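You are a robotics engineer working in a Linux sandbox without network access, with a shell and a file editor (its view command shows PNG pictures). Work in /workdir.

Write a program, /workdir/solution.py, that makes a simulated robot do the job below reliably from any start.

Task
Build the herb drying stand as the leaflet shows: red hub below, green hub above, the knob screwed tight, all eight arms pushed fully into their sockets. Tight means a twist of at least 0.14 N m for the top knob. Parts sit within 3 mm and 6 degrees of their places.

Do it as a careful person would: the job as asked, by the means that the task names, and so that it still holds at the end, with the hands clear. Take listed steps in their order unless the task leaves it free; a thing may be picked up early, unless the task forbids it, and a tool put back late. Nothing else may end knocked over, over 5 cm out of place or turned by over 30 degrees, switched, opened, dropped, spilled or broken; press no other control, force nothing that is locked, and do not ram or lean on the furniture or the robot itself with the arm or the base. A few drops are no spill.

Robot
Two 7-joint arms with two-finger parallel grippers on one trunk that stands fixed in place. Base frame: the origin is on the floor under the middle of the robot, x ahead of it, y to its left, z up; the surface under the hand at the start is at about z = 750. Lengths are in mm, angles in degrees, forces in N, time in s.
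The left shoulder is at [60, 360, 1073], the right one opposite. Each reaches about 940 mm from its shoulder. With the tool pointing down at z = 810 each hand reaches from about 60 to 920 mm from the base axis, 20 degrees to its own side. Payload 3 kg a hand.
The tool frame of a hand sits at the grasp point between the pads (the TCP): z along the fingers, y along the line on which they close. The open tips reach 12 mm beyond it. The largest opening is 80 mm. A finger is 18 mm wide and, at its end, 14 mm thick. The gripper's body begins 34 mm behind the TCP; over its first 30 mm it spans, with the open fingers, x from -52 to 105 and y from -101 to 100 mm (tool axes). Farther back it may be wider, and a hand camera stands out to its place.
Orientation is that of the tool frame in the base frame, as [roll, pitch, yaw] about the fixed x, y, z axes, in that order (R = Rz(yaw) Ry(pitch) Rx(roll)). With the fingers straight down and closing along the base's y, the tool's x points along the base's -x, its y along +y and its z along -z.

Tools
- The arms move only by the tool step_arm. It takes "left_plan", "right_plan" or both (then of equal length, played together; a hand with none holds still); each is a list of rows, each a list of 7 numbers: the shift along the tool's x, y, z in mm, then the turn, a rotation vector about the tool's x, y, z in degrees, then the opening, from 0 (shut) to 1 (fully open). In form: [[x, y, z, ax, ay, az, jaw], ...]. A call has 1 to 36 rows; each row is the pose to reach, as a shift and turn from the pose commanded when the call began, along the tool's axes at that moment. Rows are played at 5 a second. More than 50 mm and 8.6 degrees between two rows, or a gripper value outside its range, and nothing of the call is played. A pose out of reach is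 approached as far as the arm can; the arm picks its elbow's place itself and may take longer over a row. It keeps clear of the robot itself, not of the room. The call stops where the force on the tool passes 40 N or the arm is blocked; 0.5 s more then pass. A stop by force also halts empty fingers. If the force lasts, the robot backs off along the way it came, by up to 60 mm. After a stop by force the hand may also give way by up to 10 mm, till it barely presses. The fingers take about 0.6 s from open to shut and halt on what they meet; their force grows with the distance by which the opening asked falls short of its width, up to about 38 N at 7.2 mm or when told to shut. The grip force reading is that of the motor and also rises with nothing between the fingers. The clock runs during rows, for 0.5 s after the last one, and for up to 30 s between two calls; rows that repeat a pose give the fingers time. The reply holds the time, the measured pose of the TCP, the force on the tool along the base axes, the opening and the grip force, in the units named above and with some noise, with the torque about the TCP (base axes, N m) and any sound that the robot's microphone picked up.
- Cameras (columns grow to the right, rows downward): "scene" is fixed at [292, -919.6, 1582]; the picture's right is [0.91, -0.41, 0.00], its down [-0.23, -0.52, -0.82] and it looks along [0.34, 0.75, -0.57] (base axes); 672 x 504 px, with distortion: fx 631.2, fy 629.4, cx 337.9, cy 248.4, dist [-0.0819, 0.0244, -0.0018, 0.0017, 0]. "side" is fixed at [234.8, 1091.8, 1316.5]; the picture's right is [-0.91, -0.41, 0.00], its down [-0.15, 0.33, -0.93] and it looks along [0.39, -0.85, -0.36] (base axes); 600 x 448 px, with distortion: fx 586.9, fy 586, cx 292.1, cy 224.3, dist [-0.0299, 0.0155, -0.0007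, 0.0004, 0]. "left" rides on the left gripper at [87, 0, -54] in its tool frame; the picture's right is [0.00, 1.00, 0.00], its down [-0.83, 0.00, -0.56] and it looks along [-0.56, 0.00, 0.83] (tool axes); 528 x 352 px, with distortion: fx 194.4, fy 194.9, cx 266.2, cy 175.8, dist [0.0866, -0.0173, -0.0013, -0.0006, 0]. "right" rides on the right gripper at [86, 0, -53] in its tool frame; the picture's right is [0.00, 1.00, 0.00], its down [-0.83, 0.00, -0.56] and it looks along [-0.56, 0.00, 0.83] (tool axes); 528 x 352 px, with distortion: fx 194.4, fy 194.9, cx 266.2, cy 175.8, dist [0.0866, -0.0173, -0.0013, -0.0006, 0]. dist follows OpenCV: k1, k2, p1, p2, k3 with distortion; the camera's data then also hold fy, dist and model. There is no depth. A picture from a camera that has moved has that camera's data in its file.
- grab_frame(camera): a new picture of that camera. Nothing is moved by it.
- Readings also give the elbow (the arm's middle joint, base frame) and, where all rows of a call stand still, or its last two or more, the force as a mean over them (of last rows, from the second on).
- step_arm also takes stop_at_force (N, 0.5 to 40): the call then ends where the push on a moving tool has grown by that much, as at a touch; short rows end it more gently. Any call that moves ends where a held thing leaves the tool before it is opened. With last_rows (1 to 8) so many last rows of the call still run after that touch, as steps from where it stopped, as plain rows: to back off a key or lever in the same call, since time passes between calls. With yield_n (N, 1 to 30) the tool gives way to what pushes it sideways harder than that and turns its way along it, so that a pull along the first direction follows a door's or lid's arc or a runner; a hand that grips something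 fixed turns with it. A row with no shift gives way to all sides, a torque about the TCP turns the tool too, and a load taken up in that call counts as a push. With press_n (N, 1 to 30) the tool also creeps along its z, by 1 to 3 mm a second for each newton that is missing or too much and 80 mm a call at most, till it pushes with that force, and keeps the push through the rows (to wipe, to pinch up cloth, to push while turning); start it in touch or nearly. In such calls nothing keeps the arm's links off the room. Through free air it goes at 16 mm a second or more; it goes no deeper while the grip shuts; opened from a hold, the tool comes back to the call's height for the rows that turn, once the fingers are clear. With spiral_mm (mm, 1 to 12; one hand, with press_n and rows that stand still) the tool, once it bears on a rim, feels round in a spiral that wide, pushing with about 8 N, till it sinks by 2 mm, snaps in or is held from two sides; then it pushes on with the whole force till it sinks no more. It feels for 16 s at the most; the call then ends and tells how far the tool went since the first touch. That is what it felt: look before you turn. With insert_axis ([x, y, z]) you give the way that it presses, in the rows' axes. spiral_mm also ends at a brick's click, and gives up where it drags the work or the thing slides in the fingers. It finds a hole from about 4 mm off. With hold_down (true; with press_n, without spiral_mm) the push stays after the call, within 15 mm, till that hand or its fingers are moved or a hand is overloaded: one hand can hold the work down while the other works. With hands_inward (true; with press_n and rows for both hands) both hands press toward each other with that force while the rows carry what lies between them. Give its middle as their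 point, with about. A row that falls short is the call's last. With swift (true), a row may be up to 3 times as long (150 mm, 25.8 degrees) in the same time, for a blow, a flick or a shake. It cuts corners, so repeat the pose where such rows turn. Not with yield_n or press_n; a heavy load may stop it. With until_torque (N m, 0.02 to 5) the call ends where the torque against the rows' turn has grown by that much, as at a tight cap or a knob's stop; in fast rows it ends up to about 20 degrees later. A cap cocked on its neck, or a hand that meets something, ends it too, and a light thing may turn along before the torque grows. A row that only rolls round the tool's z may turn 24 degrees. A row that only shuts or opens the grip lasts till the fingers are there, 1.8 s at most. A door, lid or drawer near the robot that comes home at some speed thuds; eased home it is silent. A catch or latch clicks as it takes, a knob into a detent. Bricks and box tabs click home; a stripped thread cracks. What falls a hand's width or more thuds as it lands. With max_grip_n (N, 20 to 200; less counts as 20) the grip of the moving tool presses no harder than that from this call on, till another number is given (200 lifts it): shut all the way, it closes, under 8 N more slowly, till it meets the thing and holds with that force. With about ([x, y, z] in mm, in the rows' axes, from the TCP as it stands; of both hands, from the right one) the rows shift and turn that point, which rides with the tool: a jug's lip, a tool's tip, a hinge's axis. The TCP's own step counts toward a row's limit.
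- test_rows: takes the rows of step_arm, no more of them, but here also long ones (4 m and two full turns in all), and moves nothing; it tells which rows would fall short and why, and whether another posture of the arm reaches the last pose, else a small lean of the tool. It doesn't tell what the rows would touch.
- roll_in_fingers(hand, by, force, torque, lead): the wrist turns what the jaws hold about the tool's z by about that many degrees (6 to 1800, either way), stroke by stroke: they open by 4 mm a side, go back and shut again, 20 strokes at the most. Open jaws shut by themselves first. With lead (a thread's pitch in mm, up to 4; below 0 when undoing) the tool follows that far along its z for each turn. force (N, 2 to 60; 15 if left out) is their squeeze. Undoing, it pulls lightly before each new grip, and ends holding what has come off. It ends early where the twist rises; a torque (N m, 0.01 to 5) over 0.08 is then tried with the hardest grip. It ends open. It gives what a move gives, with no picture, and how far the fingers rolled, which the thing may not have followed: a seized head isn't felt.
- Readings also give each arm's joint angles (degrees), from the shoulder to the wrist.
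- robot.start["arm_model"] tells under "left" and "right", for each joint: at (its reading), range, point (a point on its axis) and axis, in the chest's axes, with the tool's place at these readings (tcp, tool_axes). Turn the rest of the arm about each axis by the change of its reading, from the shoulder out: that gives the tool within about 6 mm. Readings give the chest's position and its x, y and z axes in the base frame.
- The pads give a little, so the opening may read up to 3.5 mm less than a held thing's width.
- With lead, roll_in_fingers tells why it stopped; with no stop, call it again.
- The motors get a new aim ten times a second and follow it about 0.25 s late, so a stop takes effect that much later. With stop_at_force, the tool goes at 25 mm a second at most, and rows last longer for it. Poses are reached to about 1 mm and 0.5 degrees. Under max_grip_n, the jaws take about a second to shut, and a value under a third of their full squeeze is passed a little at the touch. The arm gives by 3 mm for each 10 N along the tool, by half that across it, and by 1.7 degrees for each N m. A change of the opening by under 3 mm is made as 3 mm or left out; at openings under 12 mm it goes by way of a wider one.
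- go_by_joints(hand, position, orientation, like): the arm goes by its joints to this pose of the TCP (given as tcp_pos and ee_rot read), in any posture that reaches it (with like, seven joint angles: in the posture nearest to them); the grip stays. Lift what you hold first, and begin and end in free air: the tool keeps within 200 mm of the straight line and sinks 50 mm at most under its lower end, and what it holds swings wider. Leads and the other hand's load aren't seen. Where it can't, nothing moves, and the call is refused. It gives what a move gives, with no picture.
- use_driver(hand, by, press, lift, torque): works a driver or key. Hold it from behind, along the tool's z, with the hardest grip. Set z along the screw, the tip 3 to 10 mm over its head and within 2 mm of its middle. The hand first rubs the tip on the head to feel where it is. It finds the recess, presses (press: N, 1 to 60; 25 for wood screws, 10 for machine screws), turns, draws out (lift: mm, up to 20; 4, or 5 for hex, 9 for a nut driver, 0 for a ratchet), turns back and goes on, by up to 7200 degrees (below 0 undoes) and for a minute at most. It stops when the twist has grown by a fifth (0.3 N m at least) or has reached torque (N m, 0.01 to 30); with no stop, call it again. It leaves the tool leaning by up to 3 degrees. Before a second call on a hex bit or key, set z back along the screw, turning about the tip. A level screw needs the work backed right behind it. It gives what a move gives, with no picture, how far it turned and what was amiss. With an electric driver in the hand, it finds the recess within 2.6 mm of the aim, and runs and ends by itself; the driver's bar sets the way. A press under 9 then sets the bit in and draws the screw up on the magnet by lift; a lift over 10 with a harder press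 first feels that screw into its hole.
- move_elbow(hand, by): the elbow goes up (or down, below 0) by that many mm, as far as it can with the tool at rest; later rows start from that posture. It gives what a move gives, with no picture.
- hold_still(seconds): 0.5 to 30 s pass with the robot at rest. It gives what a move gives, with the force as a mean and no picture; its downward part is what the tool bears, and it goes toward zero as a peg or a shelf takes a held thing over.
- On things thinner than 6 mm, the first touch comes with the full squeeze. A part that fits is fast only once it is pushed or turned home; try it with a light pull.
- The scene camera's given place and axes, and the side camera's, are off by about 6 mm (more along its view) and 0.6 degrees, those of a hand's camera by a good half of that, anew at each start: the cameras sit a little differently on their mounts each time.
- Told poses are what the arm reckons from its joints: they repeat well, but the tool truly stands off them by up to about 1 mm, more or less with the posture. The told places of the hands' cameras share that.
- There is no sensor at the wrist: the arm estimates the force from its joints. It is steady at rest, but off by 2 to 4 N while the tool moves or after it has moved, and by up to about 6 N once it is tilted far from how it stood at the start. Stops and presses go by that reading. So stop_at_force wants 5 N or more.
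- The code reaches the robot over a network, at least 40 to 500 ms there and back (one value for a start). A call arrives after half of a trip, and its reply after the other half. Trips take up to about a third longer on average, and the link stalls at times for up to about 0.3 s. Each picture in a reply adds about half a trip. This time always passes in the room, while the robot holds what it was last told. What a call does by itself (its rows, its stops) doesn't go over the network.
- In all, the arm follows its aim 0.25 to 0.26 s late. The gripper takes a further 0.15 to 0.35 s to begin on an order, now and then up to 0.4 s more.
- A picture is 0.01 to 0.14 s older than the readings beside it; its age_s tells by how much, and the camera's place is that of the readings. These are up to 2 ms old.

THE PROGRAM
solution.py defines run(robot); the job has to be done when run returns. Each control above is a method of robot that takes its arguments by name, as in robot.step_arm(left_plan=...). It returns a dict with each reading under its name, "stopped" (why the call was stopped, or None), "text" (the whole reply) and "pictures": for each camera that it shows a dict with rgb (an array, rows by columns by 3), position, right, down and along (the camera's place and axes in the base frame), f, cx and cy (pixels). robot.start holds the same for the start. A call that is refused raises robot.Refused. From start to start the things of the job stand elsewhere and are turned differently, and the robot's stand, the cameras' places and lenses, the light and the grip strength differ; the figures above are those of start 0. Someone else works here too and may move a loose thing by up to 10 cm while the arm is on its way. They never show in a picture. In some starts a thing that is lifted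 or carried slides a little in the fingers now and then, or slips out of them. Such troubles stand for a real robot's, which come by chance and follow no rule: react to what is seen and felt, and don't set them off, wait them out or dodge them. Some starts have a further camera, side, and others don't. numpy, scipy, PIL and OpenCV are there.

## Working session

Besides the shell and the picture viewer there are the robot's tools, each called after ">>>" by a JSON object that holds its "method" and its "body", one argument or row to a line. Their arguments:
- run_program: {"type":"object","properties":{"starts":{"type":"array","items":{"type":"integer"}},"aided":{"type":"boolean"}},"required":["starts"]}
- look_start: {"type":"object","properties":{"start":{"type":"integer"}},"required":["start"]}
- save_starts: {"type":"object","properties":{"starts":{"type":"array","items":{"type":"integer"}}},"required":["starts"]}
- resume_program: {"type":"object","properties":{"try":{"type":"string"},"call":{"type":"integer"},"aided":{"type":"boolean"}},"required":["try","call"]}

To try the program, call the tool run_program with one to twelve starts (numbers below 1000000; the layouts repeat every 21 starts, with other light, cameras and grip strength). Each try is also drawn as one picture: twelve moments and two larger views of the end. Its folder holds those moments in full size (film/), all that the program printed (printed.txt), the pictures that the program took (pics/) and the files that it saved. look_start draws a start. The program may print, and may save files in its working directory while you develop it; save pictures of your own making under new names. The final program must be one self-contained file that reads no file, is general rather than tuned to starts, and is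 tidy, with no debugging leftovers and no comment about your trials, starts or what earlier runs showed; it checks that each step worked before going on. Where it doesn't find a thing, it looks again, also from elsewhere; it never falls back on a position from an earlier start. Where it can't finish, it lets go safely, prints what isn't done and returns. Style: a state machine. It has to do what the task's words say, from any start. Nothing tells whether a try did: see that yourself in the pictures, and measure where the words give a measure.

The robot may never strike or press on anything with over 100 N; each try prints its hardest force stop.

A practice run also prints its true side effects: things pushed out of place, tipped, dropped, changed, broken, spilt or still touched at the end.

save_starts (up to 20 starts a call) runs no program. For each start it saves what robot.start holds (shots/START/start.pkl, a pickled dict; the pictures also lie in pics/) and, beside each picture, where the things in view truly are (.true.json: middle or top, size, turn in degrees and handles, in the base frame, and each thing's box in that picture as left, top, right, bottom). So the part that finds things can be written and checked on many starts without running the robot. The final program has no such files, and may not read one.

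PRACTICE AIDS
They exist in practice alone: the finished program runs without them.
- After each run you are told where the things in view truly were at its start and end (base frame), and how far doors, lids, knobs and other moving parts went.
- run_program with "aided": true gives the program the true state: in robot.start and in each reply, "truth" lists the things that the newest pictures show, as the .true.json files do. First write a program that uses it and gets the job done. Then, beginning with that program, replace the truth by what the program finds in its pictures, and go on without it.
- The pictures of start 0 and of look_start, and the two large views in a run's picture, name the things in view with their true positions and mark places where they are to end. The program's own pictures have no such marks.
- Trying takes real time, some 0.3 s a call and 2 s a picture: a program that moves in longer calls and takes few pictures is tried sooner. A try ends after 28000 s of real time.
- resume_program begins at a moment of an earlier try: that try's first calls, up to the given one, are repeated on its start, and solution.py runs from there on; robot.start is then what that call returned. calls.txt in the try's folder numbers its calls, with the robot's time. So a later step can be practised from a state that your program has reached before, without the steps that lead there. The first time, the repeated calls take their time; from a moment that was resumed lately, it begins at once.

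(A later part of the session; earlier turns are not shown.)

```bash
cd /workdir && cat src/f_rig.py src/g_room.py
```

```text
# ----------------------------------------------------------------------------
# The robot: readings, rows and pictures
# ----------------------------------------------------------------------------

FULL_OPENING = 80.0


def line(A, B, pace=45.0, swing=8.0):
    """Poses from A (left out) straight to B, at most pace mm and swing degrees apart."""
    step = between(A, B)
    n = int(np.ceil(max(np.linalg.norm(step[:3]) / pace, np.linalg.norm(step[3:]) / swing, 1)))
    return [A @ nudge(step * k / n) for k in range(1, n + 1)]


class Rig:
    def __init__(self, robot):
        self.robot = robot
        self.links = {s: Linkage(s, robot.start["chest position"]) for s in SIDES}
        self.tools, self.widths, self.joints, self.forces, self.torques = {}, {}, {}, {}, {}
        self.read(robot.start)
        self.openings = dict(self.widths)
        self.told_mounts = {s: inverse(self.tools[s]) @ camera_pose(robot.start["pictures"][s]) for s in SIDES}
        self.mounts = dict(self.told_mounts)

    def read(self, reply):
        self.reply = reply
        for s in SIDES:
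            axes = Rotation.from_euler("xyz", reply[s + "_ee_rot"], degrees=True).as_matrix()
            self.tools[s] = pose(reply[s + "_tcp_pos"], axes)
            self.widths[s] = float(reply[s + "_width"])
            self.joints[s] = np.array(reply[s + "_joint angles"], float)
            self.forces[s] = np.array(reply[s + "_force"], float)
            self.torques[s] = np.array(reply[s + "_ft_torque"], float)
        return reply["stopped"] if "stopped" in reply else None

    def play(self, paths, **options):
        """Takes the hands through lists of poses; tells why it was stopped, if it was."""
        count = max(len(path) for path in paths.values())
        paths = {s: path + path[-1:] * (count - len(path)) for s, path in paths.items()}
        for begin in range(0, count, 20):
            plans = {}
            for s, path in paths.items():
                start = self.tools[s] if begin == 0 else path[begin - 1]
                jaw = float(np.clip(self.openings[s] / FULL_OPENING, 0, 1))
                plans[s + "_plan"] = [[*map(float, between(start, T)), jaw] for T in path[begin:begin + 20]]
            stopped = self.read(self.robot.step_arm(**plans, **options))
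            if stopped:
                return stopped
        return None

    def go(self, goals, pace=45.0, swing=8.0, rest=0, **options):
        return self.play({s: line(self.tools[s], T, pace, swing) + [T] * rest for s, T in goals.items()}, **options)

    def still(self, sides, rows=1, **options):
        """Rows that leave the commanded poses as they are."""
        plans = {s + "_plan": [[0.0] * 6 + [float(np.clip(self.openings[s] / FULL_OPENING, 0, 1))]] * rows for s in sides}
        return self.read(self.robot.step_arm(**plans, **options))

    def grip(self, openings, **options):
        self.openings.update(openings)
        return self.still(openings, 2, **options)

    def swing_to(self, side, T, joints):
        angles = Rotation.from_matrix(T[:3, :3]).as_euler("xyz", degrees=True)
        return self.read(self.robot.go_by_joints(hand=side, position=T[:3, 3].tolist(), orientation=angles.tolist(),
                                                 like=joints.tolist()))

    def look(self, side):
        picture = self.robot.grab_frame(camera=side)["pictures"][side]
        return View(picture, side, dict(self.tools), dict(self.widths), self.mounts)


# ----------------------------------------------------------------------------
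# Free space: clearances, ways and places to look from
# ----------------------------------------------------------------------------

CORNERS = np.array([(i, j, k) for i in (-1, 1) for j in (-1, 1) for k in (-1, 1)], float)
HAND_CLOUD = gripper_shape(60).cloud(16.0)
HAND_BALLS = np.array([(0, 50, -5, 10), (0, -50, -5, 10), (0, 72, -70, 31), (0, -72, -70, 31), (0, 0, -70, 35),
                       (88, 0, -58, 18), (0, 0, -130, 55), (0, 0, -210, 48.0)])   # centres and radii, inside an open hand
FAR_AWAY = 1e4 * Z
BALL_RADII = np.array([48, 48, 50, 62, 78, 72, 65, 65, 70.0])
JOINT_LEVERS = np.radians([700, 700, 350, 450, 220, 240, 130])   # mm that the hand may go for a degree of each joint
MARGINS = 28, 14, 7
COMPASS = unit([way for way in product((-1, 0, 1), repeat=3) if any(way)])
DETOURS = ((0, 0, 60), (-40, 0, 120), (-110, 40, 80), (-90, 0, 200), (-30, 110, 90), (-120, 130, 10), (0, 200, 40),
           (-200, 100, 160), (-180, 0, 280))


def arm_balls(link, joints):
    """Centres of balls that cover an arm from the back of the hand to the elbow."""
    elbow, wrist, tool = (v[0] for v in link.forward(joints))
    return np.vstack([apply(tool, np.outer((-150, -190, -225), Z)), wrist + np.outer(np.linspace(0, 1, 6), elbow - wrist)])


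class Board:
    """The work board: the pose of its top's middle and its half sizes. The leaflet leans back behind it."""
    THICKNESS, RIM = 9.0, 10.0

    def __init__(self, T, half):
        self.T, self.half, self.top = T, np.asarray(half, float), T[2, 3]

    def inside(self, points):
        """How far points lie inside the board's outline."""
        return (self.half - np.abs(apply(inverse(self.T), points)[..., :2])).min(-1)

    def height(self, points):
        return self.top - self.THICKNESS * (self.inside(points) < -2)

    def gap(self, points, headroom=0.0):
        x, y, z = apply(inverse(self.T), points).T
        before = self.half[0] + 58 + 0.5 * z - x + np.clip(np.abs(y) - 280, 0, 100)
        return np.minimum(points[:, 2] - self.height(points) - headroom, before)


class Space:
    """The room as one hand meets it; the other hand counts at each of the tool poses in visits.

    Headroom keeps the hand that much higher over the board, where things may lie that it doesn't know of."""

    def __init__(self, rig, board, side, bodies, visits, headroom):
        self.link, self.board, self.headroom, other = rig.links[side], board, headroom, OTHER[side]
        carried = np.vstack([HAND_CLOUD] + [apply(b.T, CLOUDS[b.kind]) for b in bodies if b.hand == other])
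        clouds = [apply(b.T, CLOUDS[b.kind]) for b in bodies if b.hand is None] + [apply(T, carried) for T in visits]
        self.points = np.vstack(clouds + [FAR_AWAY])
        self.tree = cKDTree(self.points)
        balls = arm_balls(rig.links[other], rig.joints[other]) - rig.tools[other][:3, 3]
        self.balls = np.vstack([balls + place for place in [T[:3, 3] for T in visits] or [FAR_AWAY]])
        self.radii = np.resize(BALL_RADII, len(self.balls)) + 10
        self.load = np.vstack([apply(b.T, CLOUDS[b.kind][::3]) for b in bodies if b.hand == side] + [np.zeros((0, 3))])

    def hand_gap(self, T, width):
        """The hand's least distance from anything; the body counts as a little bigger than it is."""
        boxes = hand_boxes(round(width))
        centres, halves = boxes[:, :3], boxes[:, 12:] + 3.0 * (np.arange(len(boxes)) >= 6)[:, None]
        gap = self.board.gap(apply(T, (centres[:, None] + CORNERS * halves[:, None]).reshape(-1, 3)), self.headroom).min()
        near = self.tree.query_ball_point(apply(T, -70 * Z), 190)
        points = apply(inverse(T), np.vstack([self.points[near], self.balls]))
        beyond = np.abs(points[:, None] - centres) - halves
        distance = (np.linalg.norm(np.maximum(beyond, 0), axis=2) + np.minimum(beyond.max(2), 0)).min(1)
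        distance[len(near):] -= self.radii
        return min(gap, distance.min(), 50.0)

    def gaps(self, points, most=70.0):
        """The points' distances from anything."""
        flat = points.reshape(-1, 3)
        gaps = np.minimum(self.tree.query(flat, distance_upper_bound=most)[0], self.board.gap(flat, self.headroom))
        return np.minimum(gaps, np.min(cdist(flat, self.balls) - self.radii, axis=1)).reshape(points.shape[:-1])

    def arm_gap(self, joints):
        return np.min(self.gaps(arm_balls(self.link, joints), 120) - BALL_RADII)

    def load_gap(self, T):
        return np.min(self.gaps(apply(T, self.load)), initial=np.inf) - 4

    def gap(self, joints, width):
        T = self.link.forward(joints)[2][0]
        return min(self.hand_gap(T, width), self.arm_gap(joints), self.load_gap(T))

    def clear(self, start, goal, width, margin):
        """Whether the way from posture to posture keeps the margin; at its ends it may be as near as they are."""
        ends = [min(self.gap(joints, width), margin) - 2 for joints in (start, goal)]
        length = np.abs(goal - start) @ JOINT_LEVERS
        shares = np.linspace(0, 1, 3 + int(length / 25))[1:-1]
        wanted = np.minimum(np.minimum(ends[0] + 0.08 * length * shares, ends[1] + 0.08 * length * (1 - shares)), margin)
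        order = np.argsort(np.arange(len(shares)) * 0.618 % 1)
        return all(self.gap(start + shares[k] * (goal - start), width) >= wanted[k] for k in order)

    def shifted(self, joints, offsets):
        """Postures near to one, with the tool shifted by the offsets."""
        T = self.link.forward(joints)[2][0]
        found = [self.link.easiest(pose(offset) @ T, joints, 4.0)[1] for offset in offsets]
        return [joints for joints in found if joints is not None]

    def detours(self, joints):
        """Postures near to one, with the tool drawn back, raised or taken toward its own shoulder."""
        back, aside = -self.link.forward(joints)[2][0][:3, 2], np.sign(self.link.shoulder[1])
        return self.shifted(joints, [60 * back, 140 * back, *(np.array(DETOURS) * (1, aside, 1))])

    def escape(self, joints, width):
        """Postures that lead step by step from a tight place to where there is room."""
        chain = [(self.gap(joints, width), joints)]
        while chain[-1][0] < MARGINS[0] + 10:
            steps = [(self.gap(q, width), q) for q in self.shifted(chain[-1][1], 20 * COMPASS)]
            best = max(steps, key=first, default=chain[-1])
            if best[0] < chain[-1][0] + 1:
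                break
            chain.append(best)
        return [joints for _, joints in chain[1:]]

    def route(self, start, goal, width):
        """Postures through which the joints take the arm clear of everything to goal, or None."""
        if self.clear(start, goal, width, MARGINS[0]):
            return [goal]
        detours = [q for joints in (start, (start + goal) / 2, goal) for q in self.detours(joints)]
        escapes = [self.escape(joints, width) for joints in (start, goal)]
        detours += [q for chain in escapes if chain for q in self.detours(chain[-1])]
        for margin in MARGINS:
            stops = np.array([start, goal, *escapes[0], *escapes[1]] + [q for q in detours if self.gap(q, width) > margin])
            lengths = cdist(stops * JOINT_LEVERS, stops * JOINT_LEVERS, "cityblock") + 100
            clear = lru_cache(maxsize=None)(lambda a, b: self.clear(stops[a], stops[b], width, margin))
            for _ in range(400):
                after = dijkstra(lengths, indices=1, return_predecessors=True)[1]
                way = [0]
                while after[way[-1]] >= 0:
                    way.append(after[way[-1]])
                if way[-1] != 1:
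                    break
                blocked = next((leg for leg in zip(way, way[1:]) if not clear(*leg)), None)
                if blocked is None:
                    return list(stops[way[1:]])
                lengths[blocked] = lengths[blocked[::-1]] = np.inf
        return None


@lru_cache(maxsize=None)
def hand_boxes(width):
    return gripper_shape(width).boxes


def vantages(rig, space, side, points, bodies, wish, distance, seed):
    """Tool poses and postures from which the hand's camera has a good view of points, the best first.

    wish rates rows of ways from the points to the camera, and of the tool's axes: the lower, the better."""
    target, link, mount = points.mean(0), rig.links[side], rig.mounts[side]
    low, high = (0, 0, 0, -0.95, -0.65, distance[0]), (2 * np.pi, 2 * np.pi, 1, 0.95, 0.3, distance[1])
    yaw, slant, lean, u, v, far = np.random.default_rng(seed).uniform(low, high, (40000, 6)).T
    R = spin(2, slant) @ spin(0, np.radians(100) * lean) @ spin(2, yaw) @ DOWN[:3, :3]
    ray = unit(np.column_stack([u, v, np.ones_like(u)]))
    way = -np.einsum("nij,nj->ni", R @ mount[:3, :3], ray)
    places = target + far[:, None] * way - R @ mount[:3, 3]
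    seen = far[:, None, None] * ray[:, None] + (points - target) @ (R @ mount[:3, :3])
    outside = np.mean(np.any(np.abs(seen[..., :2]) > seen[..., 2:] * (1.15, 0.78), axis=2), axis=1)
    crossed = ramp(SIGN[side] * (rig.tools[OTHER[side]][1, 3] - places[:, 1] + 100 * R[:, 1, 2]), -40, 120)
    cost = 8 * outside + 3 * crossed + 0.6 * u * u + (far - distance[0]) / 70 + 0.6 * lean ** 2 + wish(way, R)

    order = np.argsort(cost)
    order = order[link.may_reach(places[order], R[order, :, 2])]
    balls = places[order, None] + HAND_BALLS[:, :3] @ R[order].transpose(0, 2, 1)
    order = order[np.all(space.gaps(balls) > HAND_BALLS[:, 3] + 12, axis=1)]

    hands = [Body("hand", HERE, s, gripper_shape(FULL_OPENING if s == side else rig.widths[s], s != side)) for s in SIDES]
    found = []
    for k in order[:600]:
        if len(found) > 2 and cost[k] > found[2][0]:
            break
        T = pose(places[k], R[k])
        gap = min(space.hand_gap(T, FULL_OPENING), space.load_gap(T))
        strain, joints = link.easiest(T, rig.joints[side], 0.12) if gap > 14 else (np.inf, None)
        if joints is None or (len(found) > 2 and cost[k] + strain > found[2][0]):
            continue
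        gap = min(gap, space.arm_gap(joints))
        if gap > 14:
            covered = behind((T @ mount)[:3, 3], points, bodies + hands, {**rig.tools, side: T}, 2.0).mean()
            found.append((cost[k] + strain + 6 * covered + 2 * ramp(gap, 35, 14), T, joints))
            found.sort(key=first)
    return [option[1:] for option in found[:6]]
```

```bash
cd /workdir && cat src/h_find.py src/i_plan.py
```

```text
# ----------------------------------------------------------------------------
# Finding things: the board by its mat, the parts by their colour and outline
# ----------------------------------------------------------------------------

TABLE_HEIGHT = 750.0
CELL = 2.0
LYING = turn(Y, -90)   # the axis level, x up
FINE_CLOUDS = {kind: shape.cloud(1.5) for kind, shape in SHAPES.items()}
ON_RESTS = {"post": 23.0, "arm": 14.0}   # how high the rests hold the long things' axes
RISE = {"foot": 6.0, "post": 20.0, "arm": 12.0}   # the height over the board at which a kind is looked for


class TopView:
    """A view laid out on a level plane around the pose T, as if seen from above."""

    def __init__(self, view, T, half, known=()):
        self.eye, self.T = view.eye[:3, 3], T
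        u, v = np.meshgrid(*[np.arange(-h, h, CELL) for h in half], indexing="ij")
        self.points = apply(T, np.stack([u, v, 0 * u], -1))
        points = self.points.reshape(-1, 3)
        seen = apply(inverse(view.eye), points)
        pixels = view.project(seen)
        shown = (seen[:, 2] > 0.4 * np.linalg.norm(seen, axis=1)) & view.within(pixels, 2)
        beyond = points[shown] + 40 * unit(points[shown] - self.eye)
        shown[shown] = ~behind(self.eye, beyond, view.hands + list(known), view.tools, 2.0)
        self.shown = shown.reshape(u.shape)
        self.rgb = view.sample(pixels.reshape(*u.shape, 2))

    def share(self, colour, unseen=0.0):
        return np.where(self.shown, likeness(self.rgb, colour), unseen).astype(np.float32)

    def response(self, share, kind, T):
        """How well the colour shares fit the outline that a thing at T would show, with its middle over each cell."""
        back = inverse(self.T)
        eye, points = apply(back, self.eye), apply(back @ T, FINE_CLOUDS[kind])
        flat = eye + (points - eye) * eye[2] / (eye[2] - points[:, 2:])
        cells = np.round((flat - apply(back @ T, MIDDLE[kind] * Z))[:, :2] / CELL).astype(int)
        reach = np.abs(cells).max(0) + 5
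        inner = np.zeros(2 * reach + 1, np.uint8)
        inner[tuple((cells + reach).T)] = 1
        outer = cv2.dilate(inner, np.ones((7, 7))) - inner
        inner = cv2.erode(inner, np.ones((2, 2)))
        return cv2.filter2D(share, -1, inner / inner.sum() - outer / outer.sum(), borderType=cv2.BORDER_CONSTANT)

    def best_place(self, share, kind, T, near):
        """The best response within the cells near, and T shifted to that place."""
        response = np.where(near, self.response(share, kind, T), -1)
        place = self.points[np.unravel_index(response.argmax(), near.shape)]
        return float(response.max()), shift(*(place - apply(T, MIDDLE[kind] * Z))[:2]) @ T


def find_board(views):
    """The board whose mat the views show, or None."""
    tops = [TopView(view, shift(750, 0, TABLE_HEIGHT + Board.THICKNESS), (400, 850)) for view in views]
    mat = sum(top.share("mat") for top in tops) / np.maximum(sum(top.shown * 1 for top in tops), 1) > 0.45
    mat = cv2.morphologyEx(mat.astype(np.uint8), cv2.MORPH_OPEN, np.ones((9, 9)))
    count, labels, stats, _ = cv2.connectedComponentsWithStats(mat)
    if count < 2 or stats[1:, cv2.CC_STAT_AREA].max() * CELL ** 2 < 5e4:
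        return None
    points = tops[0].points[labels == 1 + stats[1:, cv2.CC_STAT_AREA].argmax()]
    boxes = [(turn(Z, yaw), np.percentile(apply(turn(Z, -yaw), points[::7]), (0.5, 99.5), axis=0)) for yaw in np.arange(-30, 30, 0.5)]
    T, (low, high) = min(boxes, key=lambda box: np.prod(np.diff(box[1], axis=0)[0, :2]))
    return Board(T @ pose((low + high) / 2), (high - low)[:2] / 2 * 1.01 + Board.RIM)


@lru_cache(maxsize=None)
def ways_to_lie(kind):
    """For each way in which a thing may rest on level ground: its poses at all headings, the middle over the origin."""
    def lying(tilt, height, period, step):
        T = shift(z=height) @ tilt @ shift(z=-MIDDLE[kind])
        return [turn(Z, yaw) @ T for yaw in np.arange(0, period, step)]

    if kind in HUBS:
        return [lying(HERE, 13, 90, 7.5), lying(DOWN, 13, 90, 7.5)]
    if kind == "spacer":
        return [[HERE], lying(LYING, 15, 180, 15)]
    if kind == "knob":
        return [[HERE], lying(LYING, 14, 360, 20)]
    if kind == "post":
        return [lying(LYING, height, 360, 4) for height in (ON_RESTS[kind], 15)]
    if kind == "arm":
        return [lying(LYING, height, 180, 5) for height in (ON_RESTS[kind], 6)]
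    return [[HERE]]


def spot(view, board, kind, known, count):
    """Places in a view that look like a kind of thing: for each a score and the poses that it may have there."""
    top = TopView(view, board.T @ shift(x=20, z=RISE.get(kind, 14.0)), board.half + (55, 35), known)
    share = top.share(SHAPES[kind].colour, 0.2)
    if SHAPES[kind].colour == "wood":
        ground = top.eye + (top.points - top.eye) * (top.eye[2] - board.top) / (top.eye[2] - top.T[2, 3])
        share *= board.inside(ground) > Board.RIM + 2
    ways = ways_to_lie(kind)
    under = pose((*top.eye[:2], board.top), board.T[:3, :3])
    long = kind in ON_RESTS
    rough = np.array([top.response(share, kind, under @ T) for T in ways[0]])
    peaks, found = rough.max(0), []
    for _ in range(count):
        cell = np.unravel_index(peaks.argmax(), peaks.shape)
        if peaks[cell] < 0.15:
            break
        place = top.points[cell]
        near = np.linalg.norm(top.points - place, axis=-1) < 20
        ground = pose((*place[:2], board.height(place)), board.T[:3, :3])
        likely = np.argsort(-rough[:, near].max(1))[:6]
        groups = [ground @ np.array(ways[0])[likely]] if long else [ground @ np.array(way) for way in ways]
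        if kind in HUBS and abs(board.inside(place) + 8) < 25:
            groups += [[over_edge(board, T, tilt) for T in groups[0]] for tilt in (10, 20)]
        options = [max((top.best_place(share, kind, T, near) for T in group), key=first) for group in groups]
        score, T = max(options, key=first)
        if score > 0.25:
            found.append((score, [option for rating, option in options if rating > score - 0.15]))
        covered = cKDTree(apply(T, CLOUDS[kind])[:, :2]).query(top.points[..., :2], distance_upper_bound=18)[0] < 18
        peaks[near | covered] = 0
    return found


def over_edge(board, T, tilt):
    """A hub's pose, tilted as it would be with one side on the board's nearest edge and the other on the table."""
    middle = apply(T, MIDDLE["red"] * Z)
    local = apply(inverse(board.T), middle)[:2]
    k = np.argmin(board.half - np.abs(local))
    outward = board.T[:3, k] * np.sign(local[k])
    return pose((*middle[:2], board.top + 3.5 + 0.28 * tilt)) @ turn(np.cross(Z, outward), tilt) @ pose(-middle) @ T


def recognise(view, board, kind, known, count=2):
    """The things of a kind that a view shows apart from the known ones, as (rating, body), the best first."""
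    found = []
    for score, poses in spot(view, board, kind, known, count):
        rolls = (0, 30, 60) if kind == "post" else (0,)
        match, body = best_of(view, board, kind, [T @ turn(Z, roll) for T in poses for roll in rolls], known)
        if kind not in ON_RESTS and body.T[2, 2] < 0.7:
            match, body = best_of(view, board, kind, [body.T] + look_alikes(view, board, body), known)
        if match > 0.5:
            found.append((score + match, body))
    return sorted(found, key=first, reverse=True)


def best_of(view, board, kind, poses, known):
    """The match and the body that fit a view best from one of the poses; lying tipped over takes a better match."""
    bodies = [Body(kind, T) for T in poses]
    matches = np.array([measure([view], resting(body, board, 5), known, 14 if kind == "knob" else 4) for body in bodies])
    tipped = np.array([kind not in ON_RESTS and body.T[2, 2] < 0.7 for body in bodies])
    best = np.argmax(matches - 0.06 * tipped - 0.015 * (np.arange(len(poses)) > 0))
    return matches[best], bodies[best]


def look_alikes(view, board, body):
    """Other poses along the line of sight that look much the same: on or off the rests, or standing upright."""
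    eye, middle = view.eye[:3, 3], body.middle
    if body.kind in ON_RESTS:
        ways = [(way[0][2, 3], body.T) for way in ways_to_lie(body.kind)]
        ways = [(z, T) for z, T in ways if abs(board.height(middle) + z - middle[2]) > 3]
    else:
        ways = [(MIDDLE[body.kind], turn(Z, heading(body.T[:3, 1])))] if body.T[2, 2] < 0.7 else []
    places = [eye + (middle - eye) * (board.height(middle) + z - eye[2]) / (middle[2] - eye[2]) for z, _ in ways]
    return [pose(place, T[:3, :3]) @ shift(z=-MIDDLE[body.kind]) for place, (_, T) in zip(places, ways)]


def resting(body, board, doubt):
    """A body at rest, free to be measured: it may be off by doubt mm along the ground.

    If it is near to lying flat, it is taken to do so."""
    axis, middle = body.T[:3, 2], body.middle
    rise, tilt = 2.5, 4.0
    for way in ways_to_lie(body.kind):
        height = board.height(middle) + apply(way[0], MIDDLE[body.kind] * Z)[2]
        if abs(angle(axis, Z) - angle(way[0][:3, 2], Z)) < 4 and abs(middle[2] - height) < 3.5:
            level = axis * (Z if abs(axis[2]) > 0.7 else X + Y)
            body.T = frame((*middle[:2], height), level, body.T[:3, 0]) @ shift(z=-MIDDLE[body.kind])
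            rise, tilt = 0.5, 0.5
    roll, yaw = 12 if body.kind == "post" else tilt, 2 if body.kind in ON_RESTS else 5
    return Free([body], [doubt, doubt, rise, roll, tilt, yaw], frame(body.middle, Z, body.T[:3, 2] + 1e-3 * X))


# ----------------------------------------------------------------------------
# Planning: which hand holds a thing where, so that it can be both taken and put in place
# ----------------------------------------------------------------------------

APPROACH, LIFT = 45.0, 50.0


class Grasp(NamedTuple):
    T: np.ndarray        # the tool's pose in the thing's frame
    width: float         # what the opening reads when the thing is held
    cost: float
    firm: bool = True    # whether it will do for fitting the thing to another

    @property
    def opening(self):
        return self.width + 18


@lru_cache(maxsize=None)
def grasps(kind):
    """The ways in which a thing can be held."""
    def around(base, width, leans, cost, yaws=range(0, 360, 15), depth=0.0):
        """Across base's z, with the hand leaning away from that axis."""
        return [Grasp(base @ turn(Z, yaw) @ turn(Y, sign * lean) @ DOWN @ shift(z=-depth), width, cost(lean))
                for yaw, lean in product(yaws, leans) for sign in (1, -1)[:1 + (lean > 0)]]

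    if kind in HUBS:
        notches = np.arange(0, 360, 90) + 45 * (kind == "red")
        found = around(shift(z=12), 42.8, np.arange(0, 38, 7.5), lambda lean: (lean / 32) ** 4, notches, 5)
        for tube in (socket(kind, k) @ shift(z=-8) for k in range(4)):
            loose = around(tube, 17.6, range(30, 101, 10), lambda lean: 1.2 + ((lean - 60) / 50) ** 2, depth=2)
            found += [grasp._replace(firm=False) for grasp in loose]
        return found
    if kind in ("spacer", "knob"):
        base, width = (shift(z=20), 29.4) if kind == "spacer" else (shift(z=18), 27.9)
        return (around(base, width, range(0, 76, 15), lambda lean: (lean / 55) ** 2)
                + around(base @ shift(z=2), width, range(39, 52, 3), lambda lean: 5.0, range(0, 360, 10), depth=5.5))
    if kind == "foot":
        return around(shift(z=32), 41.7, range(0, 22, 7), lambda lean: (lean / 30) ** 2)
    if kind == "post":
        return around(shift(z=88), 21.6, range(55, 106, 10), lambda lean: ((lean - 85) / 35) ** 2)
    found = []
    for z, depth in product((45, 57, 70, 85), (3, 7.3)):
        found += around(shift(z=z), 11.1, range(40, 121, 10), lambda lean: ((lean - 75) / 45) ** 2 + 2 * (depth > 5), depth=depth)
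    return [grasp._replace(cost=grasp.cost + 4 * blindness(grasp.T)) for grasp in found]


def blindness(tool):
    """How badly the camera of a hand that holds an arm sees the socket before the arm's end, from 0 to 1."""
    camera, mouth = np.array([87.0, 0, -54]), -13 * Z
    x, _, z = apply(inverse(tool), mouth) - camera
    bearing = np.degrees(np.arctan2(-x, z))
    return max(ramp(bearing, 60, 72), ramp(bearing, 4, -6), ramp(angle(apply(tool, camera) - mouth, Z), 28, 12))


def relabelled(body):
    """The poses that a thing can as well be said to have."""
    ends = [HERE]
    if body.kind in ("spacer", "arm"):
        ends.append(shift(z=2 * MIDDLE[body.kind]) @ turn(X, 180))
    T = body.T
    if body.kind in ("spacer", "knob", "arm") and abs(T[2, 2]) < 0.9:
        T = frame(T[:3, 3], T[:3, 2], Z)
    return [T @ end for end in ends]


class Goal(NamedTuple):
    """Where a thing is let go, the pose from which it goes straight there, and what speaks against this choice."""
    T: np.ndarray
    before: np.ndarray
    cost: float = 0.0
    is_joint: bool = False


class Plan(NamedTuple):
    cost: float
    side: str
    T: np.ndarray        # the thing's pose before it is taken
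    grasp: Grasp
    goal: Goal


class Reach:
    """What it costs a hand to stand at tool poses; it needs the least gap to things, and is glad of the ample one."""

    def __init__(self, space, least=1.0, ample=4.0):
        self.space, self.least, self.ample, self.known = space, least, ample, {}

    def __call__(self, T, opening):
        key = opening, *np.round(T[:3, 1:].ravel() * np.tile((50, 50, 1), 3)).astype(int)
            self.known[key] = self.rate(T, opening)

    def rate(self, T, opening):
        if T[2, 2] > 0.3 or not self.space.link.may_reach(T[:3, 3], T[:3, 2]):
            return np.inf, None
        strain, joints = self.space.link.easiest(T)
        gap = -np.inf if joints is None else self.space.hand_gap(T, opening)
        if gap < self.least or self.space.arm_gap(joints) < 0:
            return np.inf, None
        return strain + 2 * max((self.ample - gap) / (self.ample - 1), 0) ** 1.5 * np.sqrt(self.ample / 4), joints

    def along(self, poses, opening):
        """The greatest cost on straight ways through the poses."""
        return max(self(T, opening)[0] for A, B in zip(poses, poses[1:]) for T in [A] + line(A, B, 16))


def ample_gap(goals):
    """By the stand a hand wants room to spare, as the thing may come to sit otherwise in its fingers."""
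    return 13.0 if any(goal.is_joint for goal in goals) else 4.0


def best_goal(reach, grasp, goals, start, limit=np.inf):
    """The cost and the goal to which a thing in this grasp is best taken from the posture start."""
    options = []
    for goal in goals:
        if goal.cost < limit and (grasp.firm or not goal.is_joint):
            cost, joints = reach(goal.T @ grasp.T, grasp.opening)
            if joints is not None:
                options.append((cost, goal.cost + np.sum(((joints - start) / 220) ** 2), goal))
    best = limit, None
    for cost, extra, goal in sorted(options, key=lambda option: option[0] + option[1]):
        if cost + extra >= best[0]:
            break
        T = goal.T @ grasp.T
        cost = extra + (cost + reach.along([goal.before @ grasp.T, T, T @ shift(z=-APPROACH)], grasp.opening)) / 2
        if cost < best[0]:
            best = cost, goal
    return best


def make_plan(bench, body, goals, lift=LIFT * Z, avoid=()):
    """The easiest way for a hand to take a thing to one of the goals, or None; avoid lists tool poses that failed."""
    best = Plan(np.inf, None, None, None, None)
    for side in sorted(SIDES, key=lambda side: -SIGN[side] * body.middle[1]):
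        taking, lifting = Reach(bench.space(side, visits=[])), Reach(bench.space(side, body, visits=[]))
        placing = Reach(lifting.space, ample=ample_gap(goals))
        options = []
        for T, grasp in product(relabelled(body), grasps(body.kind)):
            tool = T @ grasp.T
            steep = tool[2, 2] < -0.45 or tool[2, 3] > bench.board.top + 60
            if steep and grasp.cost < best.cost and (grasp.firm or not any(goal.is_joint for goal in goals)):
                cost = grasp.cost + sum(2 * np.exp(-np.sum((between(tool, other) / 15) ** 2)) for other in avoid)
                options.append((cost + taking(tool, grasp.opening)[0], cost, T, grasp))
        for least, cost, T, grasp in sorted(options, key=first):
            if least >= best.cost:
                break
            tool = T @ grasp.T
            rest, goal = best_goal(placing, grasp, goals, taking(tool, grasp.opening)[1], best.cost - least)
            if goal is not None:
                worst = max(taking.along([tool @ shift(z=-APPROACH), tool], grasp.opening),
                            lifting.along([tool, pose(lift) @ tool], grasp.width))
                best = min(best, Plan((least + cost + worst) / 2 + rest, side, T, grasp, goal), key=first)
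    return best if best.side else None


class Joint(NamedTuple):
    """How a part goes on its host, down its own z."""
    host: str
    seat: np.ndarray     # the part's place in the host's frame
    entry: float         # how far above that place the two meet
    headings: int        # in how many ways it fits round its axis
    releases: tuple      # how far above its place it may be let go; below floor it is pushed home
    floor: float = 0.0   # how far above its place it comes to rest
    aim: float = 0.0     # how far beside the axis, along the seat's x, it is brought to the host


def on_post(kind):
    return shift(z=SEAT[kind] - SEAT["post"])


def in_socket(hub, k):
    """An arm is aimed high: a stand that gives way to it lifts the socket, and so toward the arm's line."""
    return Joint(hub, socket(hub, k) @ shift(z=-SOCKET_DEPTH), SOCKET_DEPTH, 24, (-2,), aim=2.0)


JOINTS = {"post": Joint("foot", shift(z=SEAT["post"]), 22.0, 4, (-1,)),
          "red": Joint("post", on_post("red"), POST_TOP - on_post("red")[2, 3], 4, (1, 12, 24, 36, 50)),
          "spacer": Joint("post", on_post("spacer"), POST_TOP - on_post("spacer")[2, 3], 24, (1, 12, 24)),
          "green": Joint("post", on_post("green"), POST_TOP - on_post("green")[2, 3], 4, (1,)),
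          "knob": Joint("green", shift(z=SEAT["knob"] - SEAT["green"]), 12.0, 24, (6.0,), 7.1),
          **{f"{hub} arm {n + 1}": in_socket(hub, k) for hub in HUBS for n, k in enumerate((0, 1, 3, 2))}}
HOVER = 5.0


def kind_of(name):
    return "arm" if "arm" in name else name


def seat_goals(joint, host):
    """The ways in which a part can be put on its host at the pose host."""
    seats = [host @ joint.seat @ turn(Z, 360 * k / joint.headings) for k in range(joint.headings)]
    return [Goal(T @ shift(z=release), T @ shift(z=joint.entry + HOVER + 25), max(release, 0) / 30, True)
            for T in seats for release in joint.releases]
```

```bash
cd /workdir && cat src/j_bench.py src/l_job.py
```

```text
# ----------------------------------------------------------------------------
# The bench: what is where, and getting about on it
# ----------------------------------------------------------------------------

KIT = {"foot": 1, "red": 1, "green": 1, "spacer": 1, "knob": 1, "post": 1, "arm": 8}
REST_PLACES = {"arm": (20, 110), "post": (10, 175)}
HEADROOM = 25.0
TOUCH_FORCE = 10.0
GOOD, FAIR, POOR = 0.8, 0.55, 0.43   # shares of a thing's edges that must be found


class Trouble(Exception):
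    """A step did not go as it should."""


def vacant(body, others):
    """Whether a body's place is not already that of another."""
    taken = cKDTree(np.vstack([apply(b.T, CLOUDS[b.kind]) for b in others if b.kind != "rest"] + [FAR_AWAY]))
    return np.mean(taken.query(apply(body.T, CLOUDS[body.kind]))[0] < 8) < 0.3


def from_above(slant, slack):
    """A wish to look down at about that many degrees from the vertical."""
    return lambda way, axes: ((angle(way, Z) - slant) / slack) ** 2


def unlike(views, target):
    """A wish to look down on a target from another side than the views did, and with the hand turned otherwise."""
    def wish(way, axes):
        cost = from_above(30, 25)(way, axes)
        for view in views:
            turned = np.degrees(Rotation.from_matrix(view.tools[view.side][:3, :3].T @ axes).magnitude())
            apart = angle(way, view.eye[:3, 3] - target)
            cost += 4 * np.exp(-(turned / 70) ** 2) + 4 * np.exp(-(apart / 30) ** 2)
        return cost
    return wish


class Bench:
    def __init__(self, robot):
        self.rig = Rig(robot)
        self.board = Board(shift(700, 0, TABLE_HEIGHT + Board.THICKNESS), (200, 450))   # the area to search at first
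        self.things = []
        self.stand = {}       # the parts that are in their places, by the name of their joint
        self.looks = 0

    @property
    def held(self):
        return next((body for body in self.things if body.hand), None)

    @property
    def next_part(self):
        return next((name for name in JOINTS if name not in self.stand), None)

    def bodies(self, *skip):
        return [body for body in self.things if body not in skip]

    def loose(self, kind):
        return [body for body in self.things if body.kind == kind and body not in self.stand.values()]

    def nearer_hand(self, point):
        return min(SIDES, key=lambda side: np.linalg.norm(point - self.rig.links[side].shoulder))

    def space(self, side, *skip, visits=None, headroom=0.0):
        visits = [self.rig.tools[OTHER[side]]] if visits is None else visits
        return Space(self.rig, self.board, side, self.bodies(*skip), visits, headroom)

    # Moving through free air

    def way_to(self, side, joints):
        return self.space(side, headroom=HEADROOM).route(self.rig.joints[side], joints, self.rig.widths[side])

    def way_for(self, side, T):
        """A free way to one of the postures that put the tool at T, or None."""
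        postures = (self.rig.links[side].easiest(T, self.rig.joints[side], bond)[1] for bond in (0.12, 1.5, 0))
        return next(filter(None, (self.way_to(side, joints) for joints in postures if joints is not None)), None)

    def travel(self, side, T, others_first=True):
        """Takes a hand to T; if the other one bars the way, that is parked first."""
        way = self.way_for(side, T)
        if way is None and others_first:
            self.park(OTHER[side], False)
            way = self.way_for(side, T)
        if way is None:
            raise Trouble(f"no free way for the {side} hand")
        self.follow(side, way, T)

    def follow(self, side, way, T):
        """Goes through postures; the last one puts the tool at T."""
        tools = [*self.rig.links[side].forward(np.array(way))[2][:-1], T]
        for start, goal, tool in zip([self.rig.joints[side]] + way, way, tools):
            self.swing(side, start, goal, tool)

    def swing(self, side, start, goal, T):
        """Goes from posture to posture, in parts that keep the tool near a straight line and that the robot accepts."""
        rig, middle = self.rig, (start + goal) / 2
        A, M, B = rig.links[side].forward(np.array([start, middle, goal]))[2]
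        stopped = None
        whole = np.linalg.norm((M - (A + B) / 2)[:3, 3]) < 40
        if whole:
            try:
                stopped = rig.swing_to(side, T, goal)
            except rig.robot.Refused:
                whole = np.abs(goal - start).max() < 15
                stopped = whole and rig.go({side: T}, 15, stop_at_force=2 * TOUCH_FORCE)
        if stopped:
            raise Trouble(f"the {side} arm did not get through: {stopped}")
        if not whole:
            self.swing(side, start, middle, M)
            self.swing(side, middle, goal, T)

    def park(self, side, others_first=True):
        T = shift(480, 420 * SIGN[side], self.board.top + 270) @ turn(Z, -60 * SIGN[side]) @ DOWN
        if np.linalg.norm(self.rig.tools[side][:3, 3] - T[:3, 3]) > 30:
            self.travel(side, T, others_first)

    def watch(self, side, points, wish, distance=(105, 170), skip=(), visits=()):
        """A view from where a hand's camera sees the points well, clear of the other hand's visits, or None."""
        self.looks += 1
        space = self.space(side, visits=[self.rig.tools[OTHER[side]], *visits], headroom=HEADROOM)
        for T, joints in vantages(self.rig, space, side, points, self.bodies(*skip), wish, distance, self.looks):
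            way = self.way_to(side, joints)
            if way:
                self.follow(side, way, T)
                if self.rig.openings[side] < FULL_OPENING - 5:
                    self.rig.grip({side: FULL_OPENING})
                return self.rig.look(side)
        return None

    def watch_alone(self, points, wish, side=None, **options):
        """A view of the points by the nearer empty hand, with the other one out of the way."""
        nearer = self.nearer_hand(points.mean(0))
        for side in [side] if side else [OTHER[self.held.hand]] if self.held else [nearer, OTHER[nearer]]:
            self.park(OTHER[side])
            if view := self.watch(side, points, wish, **options):
                return view
        raise Trouble("no place to look from")

    # Finding out where things are

    def overview(self):
        """Pictures from above of the board's three thirds."""
        x, y = self.board.half
        for middle in (0.64 * y, 0, -0.64 * y):
            patch = [(u, middle + v, 15) for u in np.linspace(-x, x + 40, 5) for v in np.linspace(-y, y, 5) * 0.36]
            yield self.watch_alone(apply(self.board.T, patch), from_above(0, 18), distance=(250, 320))

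    def take_stock(self, views, kinds):
        """Adds the things of these kinds that the views show and that are not yet known."""
        for kind in kinds:
            missing = KIT[kind] - sum(body.kind == kind for body in self.things)
            found = [option for view in views if missing for option in recognise(view, self.board, kind, self.things, missing + 1)]
            for _, body in sorted(found, key=first, reverse=True):
                if missing and vacant(body, self.things):
                    self.things.append(body)
                    missing -= 1

    def mark_rests(self, body):
        """Notes the blocks under a long thing that lies higher than the board."""
        if body.kind in ON_RESTS and abs(body.middle[2] - self.board.top - ON_RESTS[body.kind]) < 2.5:
            for z in REST_PLACES[body.kind]:
                rest = Body("rest", frame((*apply(body.T, z * Z)[:2], self.board.top + ON_RESTS["arm"]), body.T[:3, 2], Z))
                same = [b for b in self.loose("rest") if np.linalg.norm(b.middle - rest.middle) < 35]
                self.things = self.bodies(*same) + [rest]

    def calibrate(self, side, foot, far_views):
        """Measures how a hand's camera really sits on its mount, from several sides of the foot."""
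        rig, views, places = self.rig, [], []
        points = apply(foot.T, CLOUDS["foot"][::9])
        for _ in range(8):
            view = self.watch_alone(points, unlike(views, foot.middle), side, distance=(135, 190), skip=[foot])
            seen = Body("foot", foot.T)
            free = Free([seen], [8, 8, 5, 0.5, 0.5, 20])
            fit([view], [free], self.bodies(foot), spans=(16, 12, 8, 6))
            if measure([view], free, self.bodies(foot)) > FAIR:
                views.append(view)
                places.append(seen.T[:3, 3])
            if len(views) == 5:
                break
        else:
            raise Trouble(f"the {side} camera does not see the foot well")
        rows = np.vstack([np.hstack([np.eye(3), -view.eye[:3, :3]]) for view in views] + [np.eye(6)[3:] / 6])
        solution = np.linalg.lstsq(rows, np.r_[np.ravel(places), 0, 0, 0], rcond=None)[0]
        rig.mounts[side] = rig.mounts[side] @ pose(solution[3:])
        foot.T = pose((*solution[:2], self.board.top), seen.T[:3, :3])
        far_views = [view for view in far_views if view.side == side]
        fit(views, [resting(foot, self.board, 3)], self.things, told_mount=rig.told_mounts[side])
        free = [resting(body, self.board, 4) for body in [foot] + self.bodies(foot) if body.kind != "rest"]
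        fit(views + far_views, free, self.things, (6, 6, 4, 3, 2, 2), rig.told_mounts[side])
        if min(free[0].match([k]) for k in range(len(views))) < FAIR:
            rig.mounts[side] = rig.told_mounts[side]
            raise Trouble(f"the {side} camera's pictures of the foot disagree")

    def missing(self):
        return [kind for kind, count in KIT.items() if sum(body.kind == kind for body in self.things) < count]

    def search(self):
        """Looks over the board until every part is known."""
        views = self.overview()
        while self.missing() and (view := next(views, None)):
            self.take_stock([view], self.missing())

    def locate(self, kind, body=None):
        """A loose thing of a kind (body, if that is still to be found), measured from near, and the view of it."""
        for attempt in range(6):
            if not self.loose(kind):
                self.search()
                continue
            body = body or self.loose(kind)[0]
            believed, others = body.middle, self.bodies(body)
            near = (150, 200) if kind == "post" else (115, 170)
            view = self.watch_alone(apply(body.T, CLOUDS[kind][::7]), from_above(20, 25), distance=near, skip=[body])
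            if measure([view], resting(body, self.board, 3), others) < GOOD or kind == "arm":
                seen = [b.T for _, b in recognise(view, self.board, kind, others) if vacant(b, others)]
                body.T = best_of(view, self.board, kind, [body.T] + seen[:1], others)[1].T
            match, seen = best_of(view, self.board, kind, [body.T] + look_alikes(view, self.board, body), others)
            body.T = seen.T
            if match < FAIR:
                self.things.remove(body)
                body = None
                self.search()
            elif match > GOOD - 0.06 * attempt and np.linalg.norm(body.middle - believed) < 30:
                self.mark_rests(body)
                return body, view
        raise Trouble(f"the {kind} is not to be found")


# ----------------------------------------------------------------------------
# The job, as a state machine: each state does its step, checks it and names the next state
# ----------------------------------------------------------------------------

MOST_TROUBLES = 8   # in one step


class Job(Handler):
    def __init__(self, robot):
        super().__init__(robot)
        self.far_views = []
        self.calibrated = set()
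        self.gathered = False
        self.tight = False
        self.troubles = Counter()

    def run(self):
        state = "survey"
        while state:
            try:
                state = getattr(self, state)()
            except (Trouble, self.rig.robot.Refused) as trouble:
                print(f"{state}: {trouble}")
                self.troubles[len(self.stand)] += 1
                state = "recover" if self.troubles[len(self.stand)] <= MOST_TROUBLES else "give_up"

    def choose(self):
        if len(self.calibrated) < len(SIDES):
            return "learn_cameras" if self.loose("foot") else "survey"
        if self.held:
            wanted = "foot" in self.stand and self.gathered and self.held.kind == kind_of(self.next_part)
            return "put_in" if wanted else "lay_down"
        if "foot" not in self.stand:
            return "place_foot"
        if not self.gathered:
            return "gather"
        if "knob" in self.stand and not self.tight:
            return "tighten"
        if self.next_part:
            return "draw_out" if self.unseated else "fetch"
        return "inspect"

    def survey(self):
        rig = self.rig
        views = [View(rig.robot.start["pictures"][s], s, dict(rig.tools), dict(rig.widths), rig.mounts) for s in SIDES]
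        self.board = find_board(views) or self.board
        self.far_views = list(self.overview())
        self.board = find_board(self.far_views) or self.board
        self.take_stock(self.far_views, KIT)
        if not self.loose("foot"):
            raise Trouble("the foot is not to be found")
        return "choose"

    def learn_cameras(self):
        side = next(side for side in SIDES[::-1] if side not in self.calibrated)
        self.calibrate(side, self.loose("foot")[0], self.far_views)
        self.calibrated.add(side)
        self.board = find_board(self.far_views) or self.board
        self.foot_home = self.loose("foot")[0].T[:3, 3]
        for body in self.bodies():
            self.mark_rests(body)
        return "choose"

    def place_foot(self):
        self.slide_foot()
        return "choose"

    def gather(self):
        """Brings nearer what could not be taken once the post stands."""
        post = Body("post", self.stand["foot"].T @ JOINTS["post"].seat)
        for name in ("red", "spacer", "green", "knob"):
            goals = seat_goals(JOINTS[name]._replace(seat=on_post(name)), post.T)
            for body in self.loose(name):
                self.things.append(post)
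                plan = make_plan(self, body, goals) if body.middle[0] > post.T[0, 3] else True
                self.things.remove(post)
                if plan is None:
                    self.bring_near(*self.locate(name))
        self.gathered = True
        return "choose"

    def bring_near(self, body, view):
        plan = make_plan(self, body, self.board_goals(body), avoid=self.failed_grasps)
        if plan is None:
            raise Trouble(f"the {body.kind} lies where no hand can take it")
        self.pick_up(body, plan, view)
        self.set_down()

    def choose_arm(self, goals):
        """The loose arm that is easy to put in; far ones, and those on the side to which the socket points, go first."""
        def handicap(body):
            x, y, _ = body.middle - self.stand["foot"].middle
            return 2 * ramp(np.sign(y) * goals[0].T[1, 2], 0.3, -0.3) - x / 300

        best = np.inf, None
        for body in sorted(self.loose("arm"), key=handicap):
            if best[0] > handicap(body) + 2.5 and (plan := make_plan(self, body, goals)):
                best = min(best, (plan.cost + handicap(body), body), key=first)
        return best[1]

    def fetch(self):
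        name = self.next_part
        joint, kind = JOINTS[name], kind_of(name)
        goals = seat_goals(joint, self.stand[joint.host].T)
        body, view = self.locate(kind, self.choose_arm(goals) if kind == "arm" else None)
        plan = make_plan(self, body, goals, avoid=self.failed_grasps)
        if plan is None:
            self.bring_near(body, view)
            return "choose"
        self.pick_up(body, plan, view)
        return "put_in"

    def put_in(self):
        name = self.next_part
        joint = JOINTS[name]
        goal = self.choose_goal(seat_goals(joint, self.stand[joint.host].T))
        if goal is None:
            self.set_down()
            raise Trouble(f"the {name} could not be put in as it was held")
        self.join(name, goal)
        print(f"{name}: in place")
        return "choose"

    def tighten(self):
        self.screw_knob()
        self.tight = True
        print("knob: tight")
        return "choose"

    def draw_out(self):
        """Takes a part that is not home out of its joint, to put it in anew."""
        name, body = self.unseated
        joint = JOINTS[name]
        view = self.watch_alone(apply(body.T, CLOUDS[body.kind][::7]), from_above(35, 30), skip=[body])
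        measure([view], Free([body], [1.5] * 6), self.things)
        lift = body.T[:3, 2] * (joint.entry + HOVER + 15 - self.height_over_seat(name, body))
        plan = make_plan(self, body, seat_goals(joint, self.stand[joint.host].T), lift, self.failed_grasps)
        if plan is None:
            raise Trouble(f"the {name} is not home and cannot be taken")
        self.unseated = None
        self.pick_up(body, plan, view, lift)
        return "choose"

    def lay_down(self):
        self.set_down()
        return "recover"

    def recover(self):
        self.back_out()
        if self.held and self.troubles[len(self.stand)] % 3 == 0:
            return "lay_down"
        if "foot" in self.stand:
            left_at = self.stand["foot"].middle
            self.review()
            if len(self.stand) == 1 and np.linalg.norm(self.stand["foot"].middle - left_at) > 12:
                self.stand.clear()
        self.tight &= "knob" in self.stand
        if self.calibrated:
            self.search()
        return "choose"

    def inspect(self):
        self.review()
        if self.next_part:
            raise Trouble(f"the {self.next_part} is not in its place")
        for side in SIDES:
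            self.park(side)
        print("The stand is built.")

    def give_up(self):
        with suppress(Trouble, self.rig.robot.Refused):
            self.back_out()
            if self.held:
                self.set_down()
        with suppress(Trouble, self.rig.robot.Refused):
            if self.held:
                side = self.held.hand
                self.rig.go({side: shift(z=-300) @ self.rig.tools[side]}, 15, stop_at_force=TOUCH_FORCE)
                self.let_go()
        for side in SIDES:
            with suppress(Trouble, self.rig.robot.Refused):
                self.park(side)
        undone = [name for name in JOINTS if name not in self.stand] + ["tightening the knob"] * (not self.tight)
        print("Not done:", ", ".join(undone) or "the last check")


def run(robot):
    Job(robot).run()
```

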